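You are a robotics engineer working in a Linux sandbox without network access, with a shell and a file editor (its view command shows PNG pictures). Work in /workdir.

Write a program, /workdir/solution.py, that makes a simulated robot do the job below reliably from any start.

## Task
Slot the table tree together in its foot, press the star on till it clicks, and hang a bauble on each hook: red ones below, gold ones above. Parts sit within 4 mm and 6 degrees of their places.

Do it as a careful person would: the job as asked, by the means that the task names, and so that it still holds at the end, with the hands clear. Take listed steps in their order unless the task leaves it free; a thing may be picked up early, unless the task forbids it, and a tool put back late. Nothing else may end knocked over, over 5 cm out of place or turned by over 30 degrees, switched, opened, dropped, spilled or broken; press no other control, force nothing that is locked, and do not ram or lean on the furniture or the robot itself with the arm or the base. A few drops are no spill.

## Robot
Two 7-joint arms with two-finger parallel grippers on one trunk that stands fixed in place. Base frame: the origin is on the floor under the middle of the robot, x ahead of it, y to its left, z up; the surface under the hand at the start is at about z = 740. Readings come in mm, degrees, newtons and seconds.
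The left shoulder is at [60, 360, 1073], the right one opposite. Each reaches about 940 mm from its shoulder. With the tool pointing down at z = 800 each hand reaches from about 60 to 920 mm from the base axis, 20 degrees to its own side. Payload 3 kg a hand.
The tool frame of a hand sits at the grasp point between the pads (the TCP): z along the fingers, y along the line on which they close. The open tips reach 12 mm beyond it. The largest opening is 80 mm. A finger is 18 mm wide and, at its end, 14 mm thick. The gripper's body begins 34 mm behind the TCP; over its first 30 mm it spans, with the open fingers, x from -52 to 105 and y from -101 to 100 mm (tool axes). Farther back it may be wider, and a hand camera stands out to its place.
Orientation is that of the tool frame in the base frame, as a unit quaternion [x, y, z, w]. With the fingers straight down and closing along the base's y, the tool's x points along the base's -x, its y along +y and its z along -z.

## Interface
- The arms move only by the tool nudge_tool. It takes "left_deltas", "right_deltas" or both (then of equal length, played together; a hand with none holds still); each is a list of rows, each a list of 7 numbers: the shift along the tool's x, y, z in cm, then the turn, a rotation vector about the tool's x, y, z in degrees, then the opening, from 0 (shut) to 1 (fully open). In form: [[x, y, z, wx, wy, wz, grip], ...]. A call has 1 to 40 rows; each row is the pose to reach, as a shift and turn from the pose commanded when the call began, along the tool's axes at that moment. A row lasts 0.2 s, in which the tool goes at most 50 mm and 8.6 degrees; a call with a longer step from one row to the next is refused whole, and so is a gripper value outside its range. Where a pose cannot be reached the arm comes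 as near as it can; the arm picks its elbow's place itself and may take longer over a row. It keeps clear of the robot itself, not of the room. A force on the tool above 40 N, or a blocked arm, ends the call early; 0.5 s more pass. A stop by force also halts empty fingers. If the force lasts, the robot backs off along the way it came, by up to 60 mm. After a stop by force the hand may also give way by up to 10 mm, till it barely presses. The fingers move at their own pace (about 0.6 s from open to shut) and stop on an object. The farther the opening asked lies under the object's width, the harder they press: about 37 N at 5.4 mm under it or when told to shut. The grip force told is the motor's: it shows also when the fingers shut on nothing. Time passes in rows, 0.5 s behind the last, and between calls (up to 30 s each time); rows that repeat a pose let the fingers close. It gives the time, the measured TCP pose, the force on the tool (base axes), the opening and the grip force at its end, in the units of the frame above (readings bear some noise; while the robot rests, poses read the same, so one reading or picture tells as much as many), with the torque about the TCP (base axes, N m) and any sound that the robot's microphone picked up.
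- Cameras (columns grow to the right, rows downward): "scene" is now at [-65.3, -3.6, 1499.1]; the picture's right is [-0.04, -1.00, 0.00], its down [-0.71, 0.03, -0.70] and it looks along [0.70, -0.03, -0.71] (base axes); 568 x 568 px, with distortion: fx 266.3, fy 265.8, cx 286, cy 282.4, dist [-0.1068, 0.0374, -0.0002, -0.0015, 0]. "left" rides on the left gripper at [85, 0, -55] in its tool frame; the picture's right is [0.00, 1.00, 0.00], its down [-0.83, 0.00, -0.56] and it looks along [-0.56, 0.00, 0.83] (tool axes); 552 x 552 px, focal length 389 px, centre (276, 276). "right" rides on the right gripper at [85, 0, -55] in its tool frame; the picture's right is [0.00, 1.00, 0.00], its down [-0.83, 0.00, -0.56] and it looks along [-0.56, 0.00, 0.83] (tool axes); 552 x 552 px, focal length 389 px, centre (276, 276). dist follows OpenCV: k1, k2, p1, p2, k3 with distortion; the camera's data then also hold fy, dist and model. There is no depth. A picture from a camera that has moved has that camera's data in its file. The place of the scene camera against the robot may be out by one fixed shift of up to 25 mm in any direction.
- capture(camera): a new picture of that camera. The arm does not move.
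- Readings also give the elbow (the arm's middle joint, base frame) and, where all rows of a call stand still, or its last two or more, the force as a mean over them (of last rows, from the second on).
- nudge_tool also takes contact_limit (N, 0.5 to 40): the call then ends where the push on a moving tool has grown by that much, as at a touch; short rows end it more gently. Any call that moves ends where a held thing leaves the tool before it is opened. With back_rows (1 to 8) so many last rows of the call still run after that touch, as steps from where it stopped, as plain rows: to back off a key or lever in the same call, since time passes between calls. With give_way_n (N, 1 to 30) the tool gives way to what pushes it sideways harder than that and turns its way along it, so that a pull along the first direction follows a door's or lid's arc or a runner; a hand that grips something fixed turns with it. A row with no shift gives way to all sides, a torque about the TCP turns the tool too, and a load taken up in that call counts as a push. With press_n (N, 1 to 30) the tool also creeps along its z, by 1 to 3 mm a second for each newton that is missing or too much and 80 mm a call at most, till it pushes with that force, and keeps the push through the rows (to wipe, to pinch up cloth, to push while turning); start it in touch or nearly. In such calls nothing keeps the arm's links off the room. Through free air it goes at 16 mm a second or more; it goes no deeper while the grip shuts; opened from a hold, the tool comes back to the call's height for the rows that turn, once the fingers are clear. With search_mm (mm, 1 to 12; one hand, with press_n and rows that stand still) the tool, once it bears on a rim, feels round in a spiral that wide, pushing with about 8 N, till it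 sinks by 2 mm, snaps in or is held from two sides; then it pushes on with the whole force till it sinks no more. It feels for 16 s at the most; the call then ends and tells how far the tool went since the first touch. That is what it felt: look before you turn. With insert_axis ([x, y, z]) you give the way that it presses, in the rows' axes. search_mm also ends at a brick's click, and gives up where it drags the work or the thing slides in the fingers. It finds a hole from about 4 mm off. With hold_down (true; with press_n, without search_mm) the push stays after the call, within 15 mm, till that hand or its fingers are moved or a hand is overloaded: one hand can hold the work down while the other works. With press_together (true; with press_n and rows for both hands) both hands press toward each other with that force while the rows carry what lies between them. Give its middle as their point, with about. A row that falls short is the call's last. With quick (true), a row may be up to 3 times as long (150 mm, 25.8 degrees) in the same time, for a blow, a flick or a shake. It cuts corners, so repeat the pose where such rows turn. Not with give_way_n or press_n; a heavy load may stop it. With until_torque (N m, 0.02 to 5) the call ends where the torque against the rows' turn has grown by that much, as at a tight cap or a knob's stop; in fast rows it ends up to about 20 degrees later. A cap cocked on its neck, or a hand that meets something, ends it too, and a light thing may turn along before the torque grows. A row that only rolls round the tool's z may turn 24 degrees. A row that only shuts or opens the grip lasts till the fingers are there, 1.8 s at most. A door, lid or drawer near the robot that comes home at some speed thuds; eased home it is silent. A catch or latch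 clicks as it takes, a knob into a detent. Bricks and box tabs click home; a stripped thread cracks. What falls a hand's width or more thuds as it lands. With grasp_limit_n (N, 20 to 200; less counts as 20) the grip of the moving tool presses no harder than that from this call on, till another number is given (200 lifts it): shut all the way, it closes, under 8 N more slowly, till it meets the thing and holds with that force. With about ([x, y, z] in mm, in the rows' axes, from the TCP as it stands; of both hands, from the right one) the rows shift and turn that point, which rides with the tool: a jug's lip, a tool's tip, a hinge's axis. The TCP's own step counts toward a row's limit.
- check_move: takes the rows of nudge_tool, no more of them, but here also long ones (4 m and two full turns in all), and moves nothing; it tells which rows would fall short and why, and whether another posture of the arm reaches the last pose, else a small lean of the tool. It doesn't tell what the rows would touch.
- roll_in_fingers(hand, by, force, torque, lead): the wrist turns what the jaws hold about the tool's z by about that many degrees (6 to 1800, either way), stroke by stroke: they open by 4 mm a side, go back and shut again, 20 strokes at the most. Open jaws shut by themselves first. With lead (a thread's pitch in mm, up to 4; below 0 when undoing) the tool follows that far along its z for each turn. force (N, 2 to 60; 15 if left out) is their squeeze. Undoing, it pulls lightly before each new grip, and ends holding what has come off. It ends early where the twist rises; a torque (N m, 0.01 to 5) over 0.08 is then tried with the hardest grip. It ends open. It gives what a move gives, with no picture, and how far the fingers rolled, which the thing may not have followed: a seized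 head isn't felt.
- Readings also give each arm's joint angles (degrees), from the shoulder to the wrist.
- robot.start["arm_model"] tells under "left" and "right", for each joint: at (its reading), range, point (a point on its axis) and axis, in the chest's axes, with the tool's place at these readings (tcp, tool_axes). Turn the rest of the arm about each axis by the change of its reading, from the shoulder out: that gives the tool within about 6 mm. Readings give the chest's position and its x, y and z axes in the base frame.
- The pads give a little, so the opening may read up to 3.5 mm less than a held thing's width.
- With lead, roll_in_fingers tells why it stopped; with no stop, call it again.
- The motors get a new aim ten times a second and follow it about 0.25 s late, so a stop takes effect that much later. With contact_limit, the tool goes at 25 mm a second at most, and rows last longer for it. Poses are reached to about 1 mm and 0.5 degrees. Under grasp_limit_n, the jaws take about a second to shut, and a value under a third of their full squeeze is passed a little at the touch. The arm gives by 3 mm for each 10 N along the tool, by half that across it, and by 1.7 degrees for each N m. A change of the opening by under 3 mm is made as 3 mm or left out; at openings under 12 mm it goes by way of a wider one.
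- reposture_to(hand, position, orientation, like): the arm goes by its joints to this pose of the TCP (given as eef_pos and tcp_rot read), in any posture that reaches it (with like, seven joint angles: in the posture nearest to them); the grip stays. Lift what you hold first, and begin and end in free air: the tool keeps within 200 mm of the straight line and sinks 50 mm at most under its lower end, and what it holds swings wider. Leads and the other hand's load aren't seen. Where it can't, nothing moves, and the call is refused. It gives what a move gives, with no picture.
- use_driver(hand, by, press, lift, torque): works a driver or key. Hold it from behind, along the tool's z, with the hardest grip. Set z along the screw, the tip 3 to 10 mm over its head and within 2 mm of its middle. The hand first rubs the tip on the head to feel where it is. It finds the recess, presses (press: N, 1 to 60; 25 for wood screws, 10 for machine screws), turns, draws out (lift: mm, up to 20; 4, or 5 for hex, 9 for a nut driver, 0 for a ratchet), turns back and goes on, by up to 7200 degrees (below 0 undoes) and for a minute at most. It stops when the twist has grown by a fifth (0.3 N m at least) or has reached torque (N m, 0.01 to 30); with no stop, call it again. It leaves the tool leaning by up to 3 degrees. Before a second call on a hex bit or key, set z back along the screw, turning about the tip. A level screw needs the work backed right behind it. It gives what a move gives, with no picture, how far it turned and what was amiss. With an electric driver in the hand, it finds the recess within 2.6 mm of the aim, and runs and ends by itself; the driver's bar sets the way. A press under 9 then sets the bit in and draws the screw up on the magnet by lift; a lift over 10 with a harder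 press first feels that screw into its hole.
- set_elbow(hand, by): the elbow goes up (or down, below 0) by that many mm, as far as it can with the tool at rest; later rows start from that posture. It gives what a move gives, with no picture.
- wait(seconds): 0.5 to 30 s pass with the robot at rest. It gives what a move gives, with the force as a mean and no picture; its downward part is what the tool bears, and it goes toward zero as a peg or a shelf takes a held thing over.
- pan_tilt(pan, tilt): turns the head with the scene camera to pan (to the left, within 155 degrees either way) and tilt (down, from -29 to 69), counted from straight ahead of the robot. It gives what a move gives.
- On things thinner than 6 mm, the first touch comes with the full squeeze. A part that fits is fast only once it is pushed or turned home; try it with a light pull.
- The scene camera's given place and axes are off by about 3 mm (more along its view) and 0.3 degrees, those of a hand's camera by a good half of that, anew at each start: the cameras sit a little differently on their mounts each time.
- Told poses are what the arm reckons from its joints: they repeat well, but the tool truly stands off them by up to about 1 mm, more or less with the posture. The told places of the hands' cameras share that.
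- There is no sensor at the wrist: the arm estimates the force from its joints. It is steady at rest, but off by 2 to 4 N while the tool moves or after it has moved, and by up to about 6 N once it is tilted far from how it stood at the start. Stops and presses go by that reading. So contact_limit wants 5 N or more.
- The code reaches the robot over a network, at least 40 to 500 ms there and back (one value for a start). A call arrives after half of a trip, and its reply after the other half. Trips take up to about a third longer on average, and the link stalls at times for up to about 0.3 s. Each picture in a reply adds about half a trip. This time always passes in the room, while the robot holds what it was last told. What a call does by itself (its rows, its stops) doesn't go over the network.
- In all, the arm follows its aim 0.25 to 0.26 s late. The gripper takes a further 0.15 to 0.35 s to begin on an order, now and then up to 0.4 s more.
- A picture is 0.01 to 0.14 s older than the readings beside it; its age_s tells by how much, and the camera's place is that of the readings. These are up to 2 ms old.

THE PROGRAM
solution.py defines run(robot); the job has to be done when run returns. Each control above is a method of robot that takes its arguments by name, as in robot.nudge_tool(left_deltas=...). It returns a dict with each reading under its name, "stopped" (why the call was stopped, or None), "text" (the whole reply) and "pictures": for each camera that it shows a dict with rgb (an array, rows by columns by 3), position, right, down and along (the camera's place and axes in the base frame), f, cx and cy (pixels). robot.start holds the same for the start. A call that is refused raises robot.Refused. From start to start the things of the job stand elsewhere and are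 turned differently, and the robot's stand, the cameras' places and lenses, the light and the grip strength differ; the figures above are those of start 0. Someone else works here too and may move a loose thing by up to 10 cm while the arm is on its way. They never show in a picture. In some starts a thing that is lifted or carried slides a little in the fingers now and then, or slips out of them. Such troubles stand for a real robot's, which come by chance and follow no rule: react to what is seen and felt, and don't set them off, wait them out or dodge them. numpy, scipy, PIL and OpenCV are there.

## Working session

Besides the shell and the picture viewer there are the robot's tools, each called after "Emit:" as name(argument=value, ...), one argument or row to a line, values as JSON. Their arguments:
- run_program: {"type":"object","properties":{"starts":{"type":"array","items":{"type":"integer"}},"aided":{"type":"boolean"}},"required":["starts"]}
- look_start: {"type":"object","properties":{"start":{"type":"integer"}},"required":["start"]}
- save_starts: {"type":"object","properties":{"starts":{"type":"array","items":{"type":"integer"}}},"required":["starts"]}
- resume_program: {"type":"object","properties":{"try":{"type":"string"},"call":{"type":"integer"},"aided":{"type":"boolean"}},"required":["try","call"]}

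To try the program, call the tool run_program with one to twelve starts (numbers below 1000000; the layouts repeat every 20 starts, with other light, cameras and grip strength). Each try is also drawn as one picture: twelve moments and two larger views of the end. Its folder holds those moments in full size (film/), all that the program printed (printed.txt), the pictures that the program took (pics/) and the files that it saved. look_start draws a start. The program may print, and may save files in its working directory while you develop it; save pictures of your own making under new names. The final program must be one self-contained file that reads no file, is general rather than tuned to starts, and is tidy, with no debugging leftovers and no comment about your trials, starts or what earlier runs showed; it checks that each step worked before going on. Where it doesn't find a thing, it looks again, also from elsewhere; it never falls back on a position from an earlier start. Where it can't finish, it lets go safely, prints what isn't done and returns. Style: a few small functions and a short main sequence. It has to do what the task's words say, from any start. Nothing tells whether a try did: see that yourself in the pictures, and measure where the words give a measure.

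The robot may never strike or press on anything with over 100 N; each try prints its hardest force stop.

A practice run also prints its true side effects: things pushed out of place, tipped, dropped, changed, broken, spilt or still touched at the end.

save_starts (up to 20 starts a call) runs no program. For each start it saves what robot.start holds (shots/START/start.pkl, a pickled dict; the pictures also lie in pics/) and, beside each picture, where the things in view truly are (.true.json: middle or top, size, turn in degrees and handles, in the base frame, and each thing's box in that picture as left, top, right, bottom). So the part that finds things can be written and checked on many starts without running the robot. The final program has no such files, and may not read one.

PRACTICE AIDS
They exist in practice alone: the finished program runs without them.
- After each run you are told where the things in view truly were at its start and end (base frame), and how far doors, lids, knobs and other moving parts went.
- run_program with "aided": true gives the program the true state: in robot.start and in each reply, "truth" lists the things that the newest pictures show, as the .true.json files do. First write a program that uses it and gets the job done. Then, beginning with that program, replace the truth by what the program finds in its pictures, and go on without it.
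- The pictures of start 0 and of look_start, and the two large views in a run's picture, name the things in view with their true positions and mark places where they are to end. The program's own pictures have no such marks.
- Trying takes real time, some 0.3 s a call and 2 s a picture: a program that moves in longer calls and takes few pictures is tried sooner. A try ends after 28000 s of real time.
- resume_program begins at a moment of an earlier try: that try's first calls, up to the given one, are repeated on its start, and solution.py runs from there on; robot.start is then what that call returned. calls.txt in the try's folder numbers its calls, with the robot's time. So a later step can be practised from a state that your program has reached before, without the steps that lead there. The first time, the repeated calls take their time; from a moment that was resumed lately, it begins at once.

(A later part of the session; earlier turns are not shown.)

```bash
cd /workdir && cat src/c_arm.py src/d_find.py
```

```text
# ---------------------------------------------------------------- the arms

CLEAR_Z, LOW_Z = TABLE_Z + 290, TABLE_Z + 130
PLAIN_POSTURE = [0, 0, 0, 115, 0, 65, 10]
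CAMERA_TILT = 34.3
CAMERA = pose((85, 0, -55), -CAMERA_TILT * Y) @ pose(turn=90 * Z)

# The way to the wall behind the table, and how far the hand may go that way at each height: reels and a shelf stand out.
WALL, WALL_LIMIT = heading(-44), ((1055, 1095, 1320, 1390), (750, 645, 645, 500))


def filled(*boxes):
    """Points all through these boxes, each given by opposite corners."""
    return np.array([point for low, high in boxes for point in itertools.product(
        *(np.linspace(a, b, 2 + (b - a) // 12) for a, b in zip(low, high)))])


# The gripper's body, its camera, the box across from that, and the wrist; then a finger of the shut hand.
HAND = filled(((-21, -102, -100), (21, 102, -34)), ((21, -15, -85), (105, 15, -48)),
              ((-52, -12, -80), (-21, 12, -46)), ((-42, -42, -272), (42, 42, -100)))
FINGER = filled(((-9, 0, -15), (9, 14, 12)), ((-9, 0, -34), (9, 30, -15)))


def fingers(T, opening):
    return [carry(T, (FINGER + opening / 2 * Y) * (1, side, 1)) for side in (1, -1)]


def whole_hand(T):
    return np.vstack([carry(T, HAND), *fingers(T, 50)])


class Relief:
    """A map of heights over the table, made of the hulls of these sets of points."""

    def __init__(self, things):
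        heights = np.full((700, 700), TABLE_Z, np.float32)
        for points in sorted(things, key=lambda points: points[:, 2].max()):
            cv2.fillConvexPoly(heights, cv2.convexHull(self.cells(points)), points[:, 2].max())
        self.heights = cv2.dilate(heights, np.ones((3, 3)))

    @staticmethod
    def cells(points):
        return np.int32(points[:, :2] / 2 + (0.5, 350.5)).clip(0, 699)

    def over(self, points):
        """How high these points are over the map."""
        columns, rows = self.cells(points).T
        return points[:, 2] - self.heights[rows, columns]

    def below(self, points):
        return self.over(points).min()

    def room(self, T, opening):
        """The room under the hand at this pose, less 3 mm for all but the fingers."""
        return min(self.below(carry(T, HAND)) - 3, *map(self.below, fingers(T, opening)))


class Trouble(Exception):
    """A step did not work."""


def require(condition, message):
    if not condition:
        raise Trouble(message)


class Arm:
    """One arm with its hand camera. While it carries a thing, held is that thing's pose in the tool's frame."""

    def __init__(self, robot, side, relief):
        self.robot, self.side, self.relief = robot, side, relief
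        sign = 1 if side == 'left' else -1
        self.shoulder, self.middle_yaw = np.array([60, 360 * sign, 1073]), -75 * sign
        self.rest, self.unbent = tool((370, 310 * sign, 1050), 0, 10), tool((490, 20 * sign, 1080), -20 * sign, 0)
        self.mount, self.opening, self.heard = pose(), 80, ''
        self.held = self.load = self.source = None
        self.read(robot.start)

    def read(self, reply):
        turn = Rotation.from_quat(reply[self.side + '_tcp_rot']).as_rotvec()
        self.pose = pose(reply[self.side + '_eef_pos'], np.degrees(turn))
        self.width, self.joints = reply[self.side + '_gripper_width'], reply[self.side + '_joint angles']
        self.heard += ''.join(line for line in reply['text'].splitlines() if line.startswith('heard'))
        if self.width < 1.5:
            self.held = None
        return reply.get('stopped')

    def rows(self, poses):
        steps = [inverse(self.pose) @ T for T in poses]
        return {self.side + '_deltas': [[*(place_of(D) / 10).tolist(), *turn_of(D).tolist(), self.opening / 80]
                                        for D in steps]}

    def push(self, *ways, step=40, turn=8, stay=0, **options):
        """Goes through these poses, or as far as it gets. Tells why it was stopped, if it was."""
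        poses = between(self.pose, ways, step, turn) + [ways[-1]] * stay
        for first in range(0, len(poses), 40):
            if stopped := self.read(self.robot.nudge_tool(**self.rows(poses[first:first + 40]), **options)):
                return stopped

    def move(self, *ways, leeway=4, **options):
        """Goes through these poses in free air, to within leeway mm of the last and half as many degrees."""
        stopped = self.push(*ways, **options)
        if not stopped and apart(self.pose, ways[-1])[0] > 0.75 * leeway:
            stopped = self.push(ways[-1], stay=1)
        far, angle = apart(self.pose, ways[-1])
        require(not stopped, stopped)
        require(max(far, 2 * angle) < leeway, f'the {self.side} hand fell short by {far:.0f} mm, {angle:.0f} degrees')

    def jaws(self, opening):
        self.opening = opening
        self.push(self.pose, stay=3)

    def slack(self, T):
        """By how many mm this tool pose lies within the arm's stretch."""
        x, y, z = carry(inverse(T), self.shoulder) + 207 * Z
        return 719 - np.hypot(z, np.hypot(x, y) - 88)

    def roll(self, T):
        """How far this tool pose is turned from the middle of the wrist's range."""
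        return wrap(bearing(T[:3, 1]) - 90 - self.middle_yaw)

    def facing(self, T):
        return bearing(place_of(T) - self.shoulder)

    def cargo(self):
        """Points round the held thing, in the tool's frame."""
        return np.zeros((1, 3)) if self.held is None else np.vstack(bulk_of(self.load, self.held))

    def wall_gap(self, T):
        points = carry(T, np.vstack([HAND, self.cargo()]))
        return np.min(np.interp(points[:, 2], *WALL_LIMIT) - points @ WALL)

    def off_wall(self, T):
        return shifted(T, min(self.wall_gap(T), 0) * WALL)

    def within_reach(self, T):
        """This pose, shifted till the arm is neither stretched nor folded right up, and off the wall."""
        while self.slack(T) < 15:
            T = shifted(T, 5 * unit(self.shoulder - place_of(T)))
        while self.slack(T) > 485:
            T = shifted(T, 5 * heading(self.facing(T)))
        return self.off_wall(T)

    def route(self, goal, height=None):
        """Poses that lead to the goal clear of the wall, by way of this height or of one that clears the tree."""
        height = height or max(CLEAR_Z, FOOT_Z + PEG_TOP + 10 + np.linalg.norm(self.cargo(), axis=1).max())
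        a, b = (self.within_reach(shifted(T, (height - T[2, 3]) * Z)) if T[2, 3] < height else T
                for T in (self.pose, goal))
        middle = tool((place_of(a) + place_of(b)) / 2, self.middle_yaw + (self.roll(a) + self.roll(b)) / 2, 0)
        level = between(a, [middle, b] if abs(self.roll(a) - self.roll(b)) > 140 else [b], 38, 7.5)
        return list(map(self.off_wall, between(self.pose, [a, *map(self.within_reach, level[:-1]), b, goal], 44, 8)))

    def can_follow(self, poses):
        poses = poses[::-1][::len(poses) // 40 + 1][::-1]
        return 'every row is in reach' in self.robot.check_move(**self.rows(poses))['text']

    def can_reach(self, *ways):
        return (min(min(self.slack(T) - 8, self.wall_gap(T)) for T in ways) > 0
                and self.can_follow(self.route(ways[0]) + list(ways[1:])))

    def go_toward(self, goal):
        """Goes to this pose, or at least to its place."""
        path = self.route(goal)
        if not self.can_follow(path):
            path = self.route(shifted(self.pose, place_of(goal) - place_of(self.pose)))
        stopped = self.push(*path)
        require(not stopped, stopped)

    def parked(self):
        return apart(self.pose, self.rest)[0] < 10

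    def park(self):
        if not self.parked():
            self.go_toward(self.rest)

    def untwist(self):
        """Regains the plain posture far from the wall, with the elbow over the shoulder, where that takes no swing."""
        self.go_toward(self.unbent)
        for _ in range(2):
            self.read(self.robot.set_elbow(hand=self.side, by=400))
        stopped = self.read(self.robot.reposture_to(
            hand=self.side, position=place_of(self.unbent).tolist(), like=PLAIN_POSTURE,
            orientation=Rotation.from_matrix(self.unbent[:3, :3]).as_quat().tolist()))
        require(not stopped, stopped)

    def travel(self, goal, height=None, then=(), **options):
        """Goes to a pose by way of this height, in a posture from which it can go on through further poses."""
        if not self.can_follow([*self.route(goal, height), *then]):
            self.untwist()
        self.move(*self.route(goal, height), stay=1, **options)

    def look(self, at_load=False):
        """A view of the hand camera with the fingers hidden, and the held thing too unless that is looked at."""
        view = View(self.robot.capture(camera=self.side)['pictures'][self.side], self.mount)
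        for points in fingers(self.pose, self.width):
            view.hide((points[:, None] + 2 * CORNERS).reshape(-1, 3))
        if self.held is not None and not at_load:
            view.hide_thing(self.load, self.pose @ self.held)
        return view

    def look_at(self, target, distance, yaw, dip, height=None):
        """A view of the target from this distance or more, facing yaw and looking down by dip, past the load."""
        T, relief = tool((0, 0, 0), yaw, 90 - CAMERA_TILT - dip), self.relief()
        self.opening, sight = (80, Z) if self.held is None else (0, unit(Z + 0.3 * X))
        goals = [self.within_reach(shifted(T, target - carry(T @ CAMERA, (distance + more) * sight)))
                 for more in range(0, 241, 20)]
        self.travel(next((T for T in goals if relief.room(T, 80) > 15), goals[-1]), height, leeway=40)
        return self.look()

    def peek(self, T):
        """A pose short of this tool pose, from which the camera sees past the fingers."""
        aside = 20 * np.sign(wrap(self.facing(T) - self.middle_yaw) - self.roll(T))
        return self.within_reach(turned(T @ pose(-60 * Z), aside, place_of(T)))

    def fits(self, relief, T, opening):
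        """Whether the hand gets at this pose from above, clear of the wall and of the things in the relief."""
        return (relief.room(T, opening) > 0 and self.wall_gap(T) > 0 and 8 < self.slack(T) < 490
                and relief.room(self.peek(T), opening) > 5)

    def take(self, thing, shapes, grasp, opening, width, height=None, then=(), entry=35 * Z):
        """Makes sure from close by that a thing is at this pose, comes in from the entry and shuts the fingers."""
        goal, self.opening = thing @ grasp, opening
        self.travel(self.peek(goal), height, [shifted(goal, entry), goal, *then], leeway=20)
        seen, share, _ = fit([self.look()], shapes, thing, (0.3, 0.3, 0.3, 0, 0, 0), 4)
        require(share > 0.15 and apart(seen, thing)[0] < 4, 'it is no longer where it was seen')
        self.move(shifted(goal, entry), step=12)
        self.shut_on(thing, shapes, grasp, width)

    def shut_on(self, thing, shapes, grasp, width):
        goal, opening = thing @ grasp, self.opening
        self.push(goal, step=5, stay=1, contact_limit=10)
        require(apart(self.pose, goal)[0] < 4, 'something is in the way of the hand')
        self.jaws(0)
        if not width - 3.5 < self.width < width + 1.5:
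            self.let_go(opening)
            raise Trouble('the grasp missed')
        self.held, self.load, self.source = inverse(self.pose) @ thing, shapes, thing

    def lift(self):
        self.move(shifted(self.pose, 20 * Z), self.within_reach(shifted(self.pose, 60 * Z)), step=15, leeway=20)

    def let_go(self, opening, away=None):
        self.jaws(opening)
        self.held = None
        self.move(self.pose @ pose(-45 * Z) if away is None else shifted(self.pose, away), step=15)

    def set_down(self, thing):
        """Lowers the held thing till it is at this pose or touches, and lets it go."""
        T = thing @ inverse(self.held)
        self.travel(shifted(T, 40 * Z), then=[T])
        self.push(shifted(T, -1.5 * Z), step=2, contact_limit=6)
        self.let_go(min(self.width + 16, 80))

    def put_back(self):
        if self.held is not None:
            self.set_down(self.source)


# ---------------------------------------------------------------- finding things

SWEEP = [np.array([x, y, TABLE_Z]) for x, y in ((720, 30), (820, 230), (520, -160), (600, 200), (660, -220))]


def seek(arm, spot, near, name, height=None):
    """Looks for a thing where it is expected, then all over the table. Gives what was spotted and the view."""
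    for target, distance, by in [(p, 350, height) for p in near] + [(p, 480, None) for p in SWEEP]:
        view = arm.look_at(target, distance, arm.facing(pose(target)), 55, by)
        found = spot(view)
        if found is not None:
            return found, view
    raise Trouble(f'the {name} is nowhere to be seen')


def sharpen_foot(view):
    foot, score = spot_foot(view)
    if score > 0.2:
        foot, share, _ = fit([view], FOOT_MODEL, foot, (8, 8, 0, 0, 0, 5), 8)
        if share > 0.6:
            return foot


def find_foot(arm, near):
    """The foot's pose from views all round it, which also tell how the hand camera sits on its mount."""
    foot, view = seek(arm, sharpen_foot, near, 'foot')
    views = [view] + [arm.look_at(place_of(foot), distance, arm.facing(foot) + turn, dip)
                      for distance, turn, dip in ((320, -40, 60), (380, 0, 38), (320, 40, 60))]
    foot, share, mount = fit(views, FOOT_MODEL, foot, (5, 5, 1, 0, 0, 3), 8, mount_spread=(2, 2, 2, 0.3, 0.3, 0.3))
    require(share > 0.8, 'the views of the foot do not agree')
    arm.mount = mount
    return foot


def fit_halves(views, poses):
    """Refines the poses of halves that may cover each other. Gives them with the share of their edges found."""
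    poses, shares = dict(poses), {}
    for half in list(poses) * len(poses):
        covers = [(other, T) for other, T in poses.items() if other is not half]
        poses[half], shares[half], _ = fit(views, model(half), poses[half], (5, 5, 3, 3, 1, 3), 8, covers, FOOT_Z + 18)
    return poses, min(shares.values())


def side_views(arm, base):
    return [arm.look_at(carry(base, 100 * Z), 340, arm.facing(base) + aside, 35) for aside in (30, -30)]


def find_in_rack(arm, seats, near, foot):
    """Poses of halves that stand together in these seats, away from the foot."""
    def spot(view):
        return next((T for T in spot_sheets(view, seats, RACK_Z, 105) if apart(T, foot)[0] > 70), None)

    holder, view = seek(arm, spot, [p + 60 * Z for p in near], 'tree half')
    views = [view] + side_views(arm, holder)
    guesses = [T for T in map(spot, views) if T is not None and apart(T, holder)[0] < 60]
    tried = [fit_halves(views, {half: T @ pose(turn=turn * Z) @ seat for half, seat in seats.items()})
             for T in guesses for turn in (0, 180)]
    poses, share = max(tried, key=lambda fitted: fitted[1])
    require(share > 0.45, 'the tree halves do not show clearly')
    return poses


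def spot_tree(view, tree):
    """Rough poses of the halves in the foot, after a move from these poses."""
    base = tree[FOUR]
    seats = {half: inverse(base) @ T for half, T in tree.items()}
    for T in spot_sheets(view, seats, FOOT_Z, 105):
        if apart(T, base)[0] < 130:
            moved = upright(place_of(T), yaw_of(base) + wrap(yaw_of(T) - yaw_of(base), 180 / len(tree)))
            return {half: moved @ seat for half, seat in seats.items()}


def find_tree(arm, tree):
    """Poses of the halves that stand in the foot, given their last known ones."""
    def home(poses):
        return all(abs(T[2, 3] - FOOT_Z) < 3.5 and tilt_of(T) < 4 for T in poses.values())

    poses, share = fit_halves(side_views(arm, tree[FOUR]), tree)
    if share < 0.55 or not home(poses):
        tree, view = seek(arm, lambda view: spot_tree(view, tree), [carry(tree[FOUR], 60 * Z)], 'tree')
        poses, share = fit_halves([view] + side_views(arm, tree[FOUR]), tree)
    require(share > 0.4, 'the tree does not show clearly')
    require(home(poses), 'a half is not home')
    return poses


def two_views(arm, target, distance, height=None):
    return [arm.look_at(target, distance, arm.facing(pose(target)) + aside, 52, height) for aside in (-28, 28)]


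def spot_anyhow(views, shapes, sheet, middle, places):
    """The best pose of a thing whose middle is near one of these places, and the share of its edges found."""
    centred = [(shape, pose(-middle * Z) @ local) for shape, local in shapes]
    poses = guess_poses(views, sheet, pose(-middle * Z), places, middle / 6)
    for kept in (3, 2, 2, 1):
        tried = [fit(views, centred, T, (3, 3, 3, 6, 6, 6), 2 + middle / 20) for T in poses]
        best, shares, _ = zip(*sorted(tried, key=lambda fitted: -fitted[1])[:kept])
        poses = [T @ pose(turn=turn) for T in best for turn in (0 * Z, 180 * Z, *12 * np.eye(3), *-12 * np.eye(3))]
    return best[0] @ pose(-middle * Z), shares[0]


def find_anyhow(arm, name, shapes, sheet, middle, near, hide):
    """The pose of a thing that may have fallen anyhow. Hide marks in a view what else has its colour."""
    def spot(view):
        hide(view)
        patches = [view.project(p) for p, area in blobs(view, sheet.colour, BOARD_Z) if area > 300]
        rays = [[view.at_height(pixel, z) for z in (TABLE_Z + 5, BOARD_Z + 5, BOARD_Z + middle)] for pixel in patches]
        if not rays:
            return None
        places = max(rays, key=lambda places: spot_anyhow([view], shapes, sheet, middle, places)[1])
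        views = two_views(arm, np.mean(places, axis=0), 120 + 2.7 * middle)
        for other in views:
            hide(other)
        T, share = spot_anyhow([view] + views, shapes, sheet, middle, places)
        return T if share > 0.5 else None

    return seek(arm, spot, near, name)[0]


def find_half(arm, half, others, near):
    def hide(view):
        for other, T in fit_halves([view], others)[0].items():
            view.blind |= cv2.dilate(view.silhouette(other, T), np.ones((9, 9)))

    return find_anyhow(arm, 'tree half', model(half), half, 100, near, hide)


def find_star(arm, seats):
    """The star's pose: in one of these seats, or wherever else it has got to."""
    for seat in seats:
        star, share, _ = fit(two_views(arm, carry(seat, 30 * Z), 200), STAR_MODEL, seat, (4, 4, 1, 1, 1, 6), 5)
        if share > 0.55:
            return star
    near = [place_of(seats[0])]
    return find_anyhow(arm, 'star', STAR_MODEL, STAR_SHADOW, 30, near, lambda view: spot_baubles([view], []))


def spot_baubles(views, hanging):
    """The baubles that lie about in these views, each as its colour and its pose, apart from the hanging ones."""
    for view, (colour, T) in itertools.product(views, hanging):
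        view.hide_thing(bauble_model(colour), T)
    balls = []
    for colour in NOTCH:
        tried = [fit(views, model(BALLS[colour]), pose(centre), (4, 4, 8, 0, 0, 0), 8)
                 for view in views for centre in spot_balls(view, colour)]
        for ball, share, _ in sorted(tried, key=lambda fitted: -fitted[1]):
            if share > 0.45 and abs(ball[2, 3] - BALL_Z) < 20 and all(apart(ball, T)[0] > 15 for _, T in balls):
                balls.append((colour, ball))
    for view, (colour, ball) in itertools.product(views, balls):
        if colour == 'gold':
            view.hide(carry(ball, 1.1 * BALLS[colour].edges(place_of(view.pose) - place_of(ball))[0]))
    rings = [(colour, guess_poses(views, *bauble_model(colour)[1], [place_of(ball)], 0)[0]) for colour, ball in balls]
    return [(colour, fit(views, bauble_model(colour)[1:], T, (0.3, 0.3, 0.3, 4, 4, 6), 2.5)[0]) for colour, T in rings]


def place_board(baubles):
    """The pose of the board that has the most of these baubles in its seats."""
    def misfit(T):
        return sum(np.linalg.norm(carry(T, SEATS[colour] + SEAT_HEIGHT * Z) - place_of(ball), axis=1).min().clip(0, 20)
                   for colour, ball in baubles)

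    return min((upright((*ball[:2, 3], BOARD_Z), yaw) for _, ball in baubles for yaw in range(360)), key=misfit)


def find_board(arm, near):
    """The board's pose and the baubles on it."""
    def spot(view):
        centres = spot_balls(view, 'red') + spot_balls(view, 'gold')
        return np.median(centres, axis=0) if len(centres) > 3 else None

    middle, _ = seek(arm, spot, near, 'bauble board')
    baubles = spot_baubles(two_views(arm, middle, 320), [])
    require(len(baubles) > 3, 'the baubles do not show clearly')
    return place_board(baubles), baubles
```

```bash
cd /workdir && cat src/d_g_stand.py src/e_tree.py src/f_star.py
```

```text
# ---------------------------------------------------------------- standing up what has fallen

DISC = np.array([radius * heading(angle) for radius in (10, 25, 40) for angle in range(0, 360, 20)])
FINGERTIP_SIDES = [(0, 9), (180, 9), (90, 14), (-90, 14)]


def edge_grasps(relief, thing, height, width):
    """Grasps across a lying sheet, on its edges at this height, with the fingertips just clear of what it lies on."""
    grasps = []
    for side, lean in itertools.product((90, -90), range(-135, 136, 5)):
        T = thing @ tool(height * Z, side, lean) @ pose(-5 * Z)
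        low = min(map(relief.below, fingers(T, width + 16)))
        if low > -9:
            grasps.append(inverse(thing) @ shifted(T, max(0.5 - low, 0) * Z))
    return sorted(grasps, key=lambda grasp: (thing @ grasp)[2, 2])


def push_aside(job, relief, bulk):
    """Pushes a thing that is hemmed in a little way into the open, with the shut fingertips."""
    def crowding(way):
        around = middle * (1, 1, 0) + 30 * heading(way) + (points[:, 2].min() + 6) * Z + DISC
        return np.mean(relief.over(around) < 0) - 0.15 * heading(way) @ unit(inland - middle)

    arm, middle, points = job.right, bulk[0].mean(axis=0), np.vstack(bulk)
    inland = (place_of(job.board) + place_of(job.foot)) / 2
    ways = sorted(range(0, 360, 15), key=crowding)
    for way, aside, (turn, reach) in itertools.product(ways, (0, 7, -7), FINGERTIP_SIDES):
        behind, line = np.max((middle - points) @ heading(way)), middle + aside * heading(way + 90)
        start, there, end = (tool(line + (ahead - reach) * heading(way), way + turn, 0)
                             for ahead in (-behind - 4, 0, 14))
        rise = 1.5 - min(relief.room(start, 0), relief.room(there, 0))
        start, end = shifted(start, rise * Z), shifted(end, rise * Z)
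        if rise < 16 and arm.fits(relief, start, 0) and arm.can_reach(start, end):
            arm.opening = 0
            arm.travel(shifted(start, 50 * Z), then=[start, end])
            if not arm.push(start, step=5, stay=1, contact_limit=8):
                arm.push(end, step=2, contact_limit=8)
            return arm.move(shifted(arm.pose, 50 * Z), step=15)
    raise Trouble('the hand has no room to pick it up')


def stand_up(job, relief, thing, shapes, width, plans):
    """Sets a fallen thing down anew, and tells about where. A plan is a grasp with the poses that it may go to."""
    arm, opening = job.right, width + 16
    for grasp, goals in plans:
        if not arm.fits(relief, thing @ grasp, opening):
            continue
        goals = [T for T in goals if arm.fits(relief, T @ grasp, opening)]
        if goals and arm.can_reach(thing @ grasp):
            arm.take(thing, shapes, grasp, opening, width)
            arm.lift()
            goals.sort(key=lambda T: abs(arm.roll(T @ grasp)) - arm.slack(T @ grasp) / 10)
            goal = next((T for T in goals[:40] if arm.can_reach(T @ inverse(arm.held))), goals[0])
            arm.set_down(goal)
            return goal
    push_aside(job, relief, bulk_of(shapes, thing))
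    return thing


# ---------------------------------------------------------------- slotting the halves together

def crown_grasp(lean, back=0):
    """Grasp on the faces of a half's crown, beside its middle, where the other half leaves room for the fingers."""
    return tool((17 + lean / 13, 0, 181 - lean / 5), 180, lean) @ pose(-back * Z)


CROWN_GRASPS = [crown_grasp(lean) for lean in (30, 45, 15)]
PINCH_SPOTS = [(19, 175), (30, 135), (48, 130), (42, 80), (62, 71), (13, 14)]
MEETINGS = [pose((480, 60, 1100), turn) @ pose(-110 * Z)
            for turn in Rotation.from_quat(np.random.default_rng(0).normal(size=(400, 4))).as_rotvec(degrees=True)]
DRAG_GRASPS = [(tool((0, -6.5, 52), 90, 50), 80, 44), (crown_grasp(45, 6), 32, 5), (crown_grasp(30, 4), 32, 5)]
RACK_OUTLINE = np.array([(x, y, 0) for x in np.linspace(-105, 105, 11) for y in np.linspace(-85, 85, 9)]
                        + [(-16, -170, 0)])


def crown_slack(arm, half_pose):
    return max(arm.slack(half_pose @ grasp) for grasp in CROWN_GRASPS)


def rack_goal(arm, half, rack, home, foot):
    """The pose nearest to its home, clear of the foot, at which the rack has this half well within reach."""
    def room(T):
        return np.linalg.norm(carry(inverse(foot) @ T, RACK_OUTLINE)[:, :2], axis=1).min() - FOOT_HALF * np.sqrt(2)

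    back = arm.facing(home) + 180
    moves = itertools.product(range(0, 200, 8), range(-20, 21, 10), range(-60, 61, 10))
    for far, turn, way in sorted(moves, key=lambda move: max(move[0], 1.7 * abs(move[1])) + 0.1 * move[0]):
        goal = shifted(home, far * heading(back + way)) @ pose(turn=turn * Z)
        if (crown_slack(arm, goal @ IN_RACK[half]) > 24
                and min(map(room, between(rack, [goal], 10, 5))) > min(12, room(rack) - 1)):
            return goal
    raise Trouble('there is no room to slide the rack within reach')


def slide_rack(arm, handle, goal):
    """Slides the rack to a goal by the two-hook half, which stands in it at the pose handle."""
    for grasp, opening, width in DRAG_GRASPS:
        start, end = handle @ grasp, goal @ IN_RACK[TWO] @ grasp
        if arm.can_reach(start @ pose(-45 * Z), start, end):
            arm.take(handle, model(TWO), grasp, opening, width, then=[end], entry=-45 * start[:3, 2])
            try:
                return arm.move(shifted(end, (start[2, 3] - end[2, 3]) * Z), step=8, turn=2.5)
            finally:
                arm.let_go(opening)
    raise Trouble('the rack is out of reach')


def bring_within_reach(job, half):
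    """Slides the rack, if need be, so that the half can be taken and the rack is left near its home."""
    for _ in range(3):
        poses = find_in_rack(job.left, IN_RACK if half is FOUR else {TWO: pose()}, job.near['rack'], job.foot)
        now = poses[TWO] @ inverse(IN_RACK[TWO])
        now = upright(place_of(now), yaw_of(now))
        job.rack, job.near['rack'] = now, [place_of(poses[TWO])]
        home = now if job.rack_home is None else job.rack_home
        far, angle = apart(home, now)
        if crown_slack(job.left, poses[half]) > 12 and (half is FOUR or (far < 44 and angle < 26)):
            return poses[half]
        job.rack_home, goal = home, rack_goal(job.left, half, now, home, job.foot)
        slide_rack(job.left, poses[TWO], goal)
        job.near['rack'] = [place_of(goal)]
    raise Trouble('the rack does not follow the hand')


def pinches(half):
    """Grasps on the faces of a half, all round it."""
    grasps = [pose(turn=side * Z) @ tool((x, 0, z), 180, lean) @ pose(turn=flip * Z) for (x, z), lean, side, flip
              in itertools.product(PINCH_SPOTS, range(0, 181, 30), (0, 180), (0, 180))]
    return [grasp for grasp in grasps if gap(carry(grasp, HAND), half.points) > 11
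            and cv2.pointPolygonTest(np.float32(half.loops[0][:, ::2]), (grasp[0, 3], grasp[2, 3]), True) > 1.5]


def hands_clear(a, b):
    return gap(whole_hand(a), whole_hand(b)) > 22


def relays(half):
    """Grasps that leave the crown free for the other hand."""
    return [grasp for grasp in pinches(half) if hands_clear(grasp, CROWN_GRASPS[0])]


def half_grasps(job, half, found, crowns):
    """Ways to take a half, each an arm, the half's pose, a grasp and its width: the left hand on the crown first."""
    sides = [found, found @ pose(turn=180 * Z)] if half is FOUR else [found]
    for T, grasp in itertools.product(sorted(sides, key=lambda T: -T[:3, 0] @ heading(225)), crowns):
        yield job.left, T, grasp, 5
    others, seconds = [(grasp, 5) for grasp in pinches(half)], relays(half)
    others += [(grasp, 44) for grasp in edge_grasps(job.relief(), found, 48, 44)]
    for grasp, width in sorted(others, key=lambda other: (found @ other[0])[2, 2]):
        for arm, after in ((job.left, seconds), (job.right, crowns)):
            if any(hands_clear(grasp, second) for second in after):
                yield arm, found, grasp, width


def take_half(job, half, crowns):
    """Lifts a half out of the rack, or from wherever it has fallen."""
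    if half in job.lifted:
        found = find_half(job.left, half, job.standing(), [(place_of(job.rack) + place_of(job.foot)) / 2])
    else:
        found = bring_within_reach(job, half)
    relief = job.relief()
    points = carry(found, half.points)
    rise, outline = max(25, 10 - relief.below(points)), Relief([points])
    for arm, T, grasp, width in half_grasps(job, half, found, crowns):
        start, opening = T @ grasp, min(width + 27, 60)
        peek = arm.peek(start)
        face_shows = abs((inverse(T) @ peek @ CAMERA)[1, 3]) > 25
        if not (face_shows and arm.fits(relief, start, opening) and outline.room(peek, opening) > 0):
            continue
        if arm is job.right:
            job.left.park()
        if arm.can_reach(start, shifted(start, rise * Z)):
            arm.take(T, model(half), grasp, opening, width, entry=-35 * start[:3, 2])
            job.lifted.append(half)
            arm.move(shifted(start, rise * Z), step=6)
            return arm.move(arm.within_reach(shifted(start, max(rise, 160) * Z + 45 * heading(225))), step=25)
    raise Trouble('the hands do not get at the half')


def hand_over(giver, taker, grasps):
    """Passes the held half to the other hand, which takes it in one of these grasps."""
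    def strain(arm, T):
        return apart(tool((0, 0, 0), arm.middle_yaw, 45), T)[1] ** 2

    own, back = inverse(giver.held), pose(-130 * Z)
    plans = itertools.product(MEETINGS, [grasp for grasp in grasps if hands_clear(own, grasp)])
    plans = sorted(plans, key=lambda plan: strain(giver, plan[0] @ own) + strain(taker, plan[0] @ plan[1]))
    giver.park()
    for T, grasp in plans[:40]:
        if giver.can_reach(T @ own, T @ own @ back) and taker.can_reach(T @ grasp @ back, T @ grasp):
            giver.travel(T @ own, step=25, turn=6)
            taker.opening = 32
            taker.move(*taker.route(T @ grasp @ back))
            taker.shut_on(T, giver.load, grasp, 5)
            taker.source = giver.source
            giver.let_go(giver.width + 24, away=-130 * giver.pose[:3, 2])
            return giver.park()
    raise Trouble('the hands do not meet')


def inspect_half(job, half):
    """Holds the half up short of the foot, where the other hand's camera sees how it lies in the fingers."""
    left, right, held = job.left, job.right, job.left.held
    left.travel(tool(place_of(job.foot) + 130 * heading(150) + 400 * Z, -30, 15), step=25, turn=6)
    view = right.look_at(carry(left.pose @ held, 100 * Z), 340, 60, 5)
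    right.park()
    guesses = [shifted(left.pose, -z * Z) @ pose(turn=turn * Y) @ held for z in (0, 12, 24) for turn in (0, -12, 12)]
    seen, share, _ = max((fit([view], model(half), T, (4, 3, 4, 0.5, 4, 0.5), 10) for T in guesses),
                         key=lambda fitted: fitted[1])
    require(share > 0.45, 'the half does not show in the hand')
    pinch, slip = place_of(inverse(held)), inverse(left.pose @ held) @ seen
    slide = (carry(slip, pinch) - pinch) * (1, 0, 1)
    left.held = held @ pose(pinch + slide * (np.abs(slide) > 3.5), turn_of(slip) * Y) @ pose(-pinch)


def fetch_half(job, half):
    """Gets a half into the left hand by its crown, by way of the right hand if it is held otherwise."""
    def by_crown():
        return any(np.all(np.less(apart(inverse(left.held), grasp), (9, 14))) for grasp in crowns)

    left, right = job.left, job.right
    crowns = [grasp for grasp in CROWN_GRASPS if left.slack(job.foot @ IN_FOOT[half] @ grasp) > 8]
    require(crowns, 'the foot is out of reach')
    if left.held is None and right.held is None:
        take_half(job, half, crowns)
    for _ in range(3):
        if right.held is not None:
            hand_over(right, left, crowns)
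        if by_crown():
            inspect_half(job, half)
            if by_crown():
                return
        hand_over(left, right, relays(half))
    raise Trouble('the half does not sit well in the hand')


def lower_half(arm, held, seat, rims):
    """Lowers the held half to its seat and lets it go. At the height of each rim it feels for the way in."""
    def sinks(goal, rim):
        require(not arm.push(shifted(goal, (rim + 7) * Z) @ inverse(held), step=5, stay=1, contact_limit=15),
                'the half jams')
        there = shifted(arm.pose, place_of(goal) - place_of(arm.pose @ held) + rim * Z)
        touched = arm.push(shifted(there, 5 * Z), shifted(there, -19 * Z), step=1.5, contact_limit=7)
        height = (inverse(seat) @ arm.pose @ held)[2, 3]
        require(arm.held is not None and (touched or height > -3), 'the half has not met the foot')
        return height < rim - 9

    for rim in rims:
        misses = [0 * X, Y, -Y, 2 * X, -2 * X, 2 * Y, -2 * Y, 4 * X, -4 * X]
        require(any(sinks(seat @ pose(miss), rim) for miss in misses), 'the half does not find its slot')
    arm.let_go(32)


def sight_foot(job):
    """Looks past the held half whether the foot, or the four-hook half in it, still stands where it did."""
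    view = job.left.look()
    if not job.tree:
        foot, share, _ = fit([view], FOOT_MODEL, job.foot, (3, 3, 0, 0, 0, 2), 4)
        if share < 0.6 or apart(foot, job.foot)[0] > 2.5 or apart(foot, job.foot)[1] > 2:
            job.set_foot(find_foot(job.left, [place_of(job.foot)]))
        return
    tree, share = fit_halves([view], job.tree)
    if share < 0.55 or apart(tree[FOUR], job.tree[FOUR])[0] > 2.5:
        job.tree = find_tree(job.left, job.tree)
    four = job.tree[FOUR]
    job.foot = upright((*carry(four, 100 * Z)[:2], four[2, 3]), yaw_of(four))


def slot_half(job, half):
    """Slides a half down into the foot: the four-hook half by itself, and the two-hook half over that."""
    arm, rims = job.left, [FOOT_DEPTH] if half is FOUR else [TREE_TOP, TREE_TOP / 2, FOOT_DEPTH]
    fetch_half(job, half)
    held = arm.held
    sight_foot(job)
    seat = job.foot @ IN_FOOT[half]
    arm.travel(shifted(seat, (rims[0] + 30) * Z) @ inverse(held), then=[seat @ inverse(held)], step=25, turn=6)
    lower_half(arm, held, seat, rims)
    job.tree = find_tree(arm, {**job.tree, half: seat})
    arm.untwist()
    arm.park()


# ---------------------------------------------------------------- pressing the star on

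STAR_GRASP = tool(36 * Z, 0, 20)
STAR_MIDDLE, STAR_WIDTH = 34 * Z, 45.6


def star_plans(job, relief, star):
    """Ways to stand a lying star on the open table, or else to lay it there with its tip toward the robot."""
    spots = [upright(place_of(job.foot), way) @ pose((far, 0, TABLE_Z + 1 - FOOT_Z))
             for way in (160, 180, 200) for far in (150, 180)]
    spots = [T for T in spots if relief.below(carry(T, DISC)) > 0]
    standing = [T @ pose(turn=yaw * Z) for T in spots for yaw in range(0, 360, 30)]
    lying = [T @ pose(8 * Z, 90 * Z) @ pose(turn=93 * X) @ pose(turn=face * Z) for T in spots for face in (0, 180)]
    for points, goals in [(0, standing)] + [(points, lying) for points in (0, 2, -2, 1, -1)]:
        turn = pose(STAR_MIDDLE, 72 * points * Y) @ pose(-STAR_MIDDLE)
        for grasp in edge_grasps(relief, star @ turn, 43, STAR_WIDTH):
            yield turn @ grasp, goals


def take_star(job, top):
    """Lifts the star by its faces. If it has fallen over, it is first stood up."""
    arm, seat = job.right, job.board @ pose(STAR_SEAT)
    seats = [seat, shifted(top, 3 * Z)]
    for _ in range(6):
        star = find_star(arm, seats)
        if apart(star, seat)[0] > 10:
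            job.loose = spot_baubles(two_views(arm, place_of(job.board), 320), [])
        star = star @ pose(turn=180 * round(wrap(45 - yaw_of(star)) / 180) * Z)
        relief = job.relief(star @ pose(STAR_MIDDLE))
        for T in (star, star @ pose(turn=180 * Z)):
            if arm.fits(relief, T @ STAR_GRASP, 32):
                arm.take(T, STAR_MODEL, STAR_GRASP, 32, 8)
                return arm.lift()
        seats = [stand_up(job, relief, star, STAR_MODEL, STAR_WIDTH, star_plans(job, relief, star))]
    raise Trouble('the star does not stay standing')


def sight_peg(view, tree, star):
    """Where the tree's top lies from the star's socket in this view: true across the view, rough along it."""
    across = np.cross(Z, place_of(star) - place_of(view.pose))
    half = max(tree, key=lambda half: abs(across @ tree[half][:3, 0]))
    covers = [(other, T) for other, T in tree.items() if other is not half] + [(STAR, star)]
    seen, share, _ = fit([view], model(half), tree[half], (3, 3, 3, 0, 0, 0), 6, covers, FOOT_Z + 130)
    socket, socket_share, _ = fit([view], model(SOCKET), star, (3, 3, 3, 0, 0, 0), 5)
    require(min(share, socket_share) > 0.4, 'the star is not over the peg')
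    return carry(seen, TREE_TOP * Z) - place_of(socket)


def line_up_star(job, top):
    """Sights the held star over the peg with both cameras. Gives the way from its socket to the tree's top."""
    right, left, held = job.right, job.left, job.right.held
    for hover in (30, 20, 20, 20):
        right.move(shifted(top, (hover + 4) * Z) @ inverse(held), shifted(top, hover * Z) @ inverse(held), stay=1)
        own = right.look(at_load=True)
        side = left.look_at(place_of(top) + 20 * Z, 270, yaw_of(top) - 65, 15) if hover == 30 else left.look()
        star, share, _ = fit([side], STAR_MODEL, right.pose @ held, (4, 3, 4, 0, 5, 0), 8)
        require(share > 0.3, 'the star is not in the hand')
        tilt = turn_of(inverse(right.pose @ held) @ star)[1]
        rays = [place_of(top) - place_of(view.pose) for view in (own, side)]
        a, b = (unit(np.cross(Z, ray)) for ray in rays)
        c = unit(np.cross(rays[1], b))
        own_way, side_way = sight_peg(own, job.tree, right.pose @ held), sight_peg(side, job.tree, star)
        way = np.linalg.solve([a, b, c], [a @ own_way, b @ side_way, c @ side_way])
        print('way', way, tilt)
        if hover == 20 and np.hypot(*way[:2]) < 1.2 and abs(tilt) < 2:
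            return way
        star = right.pose @ held @ pose(turn=tilt * (abs(tilt) > 1.5) * Y)
        held = right.held = inverse(right.pose) @ shifted(star, place_of(top) - way - place_of(star))
    raise Trouble('the star does not line up with the peg')


def press_star(job):
    """Sets the star on the peg and presses it till it clicks."""
    arm = job.right
    arm.put_back()
    job.tree = find_tree(arm, job.tree)
    top = upright(carry(job.tree[TWO], TREE_TOP * Z), arm.facing(job.foot) - 40)
    take_star(job, top)
    arm.travel(shifted(top, 34 * Z) @ inverse(arm.held), then=[top @ inverse(arm.held)])
    arm.heard, held = '', arm.held
    for _ in range(4):
        way = line_up_star(job, top)
        seat = shifted(arm.pose, way)
        arm.push(shifted(seat, 16 * Z), shifted(seat, -2 * Z), step=1.5, contact_limit=6)
        require(arm.held is not None, 'the star has left the hand')
        print('star depth', arm.pose[2, 3] - seat[2, 3])
        if arm.pose[2, 3] - seat[2, 3] < 7:
            break
    else:
        raise Trouble('the star does not find the peg')
    down = (-arm.pose[2, :3]).tolist()
    for force in (15, 23, 30, 35):
        if 'snap' not in arm.heard:
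            arm.push(arm.pose, stay=8, press_n=force, insert_axis=down)
    arm.push(arm.pose, stay=8, press_n=2, insert_axis=down)
    require('snap' in arm.heard, 'the star does not click')
    job.star = inverse(job.tree[TWO]) @ top
    arm.let_go(32)
    job.left.park()
```

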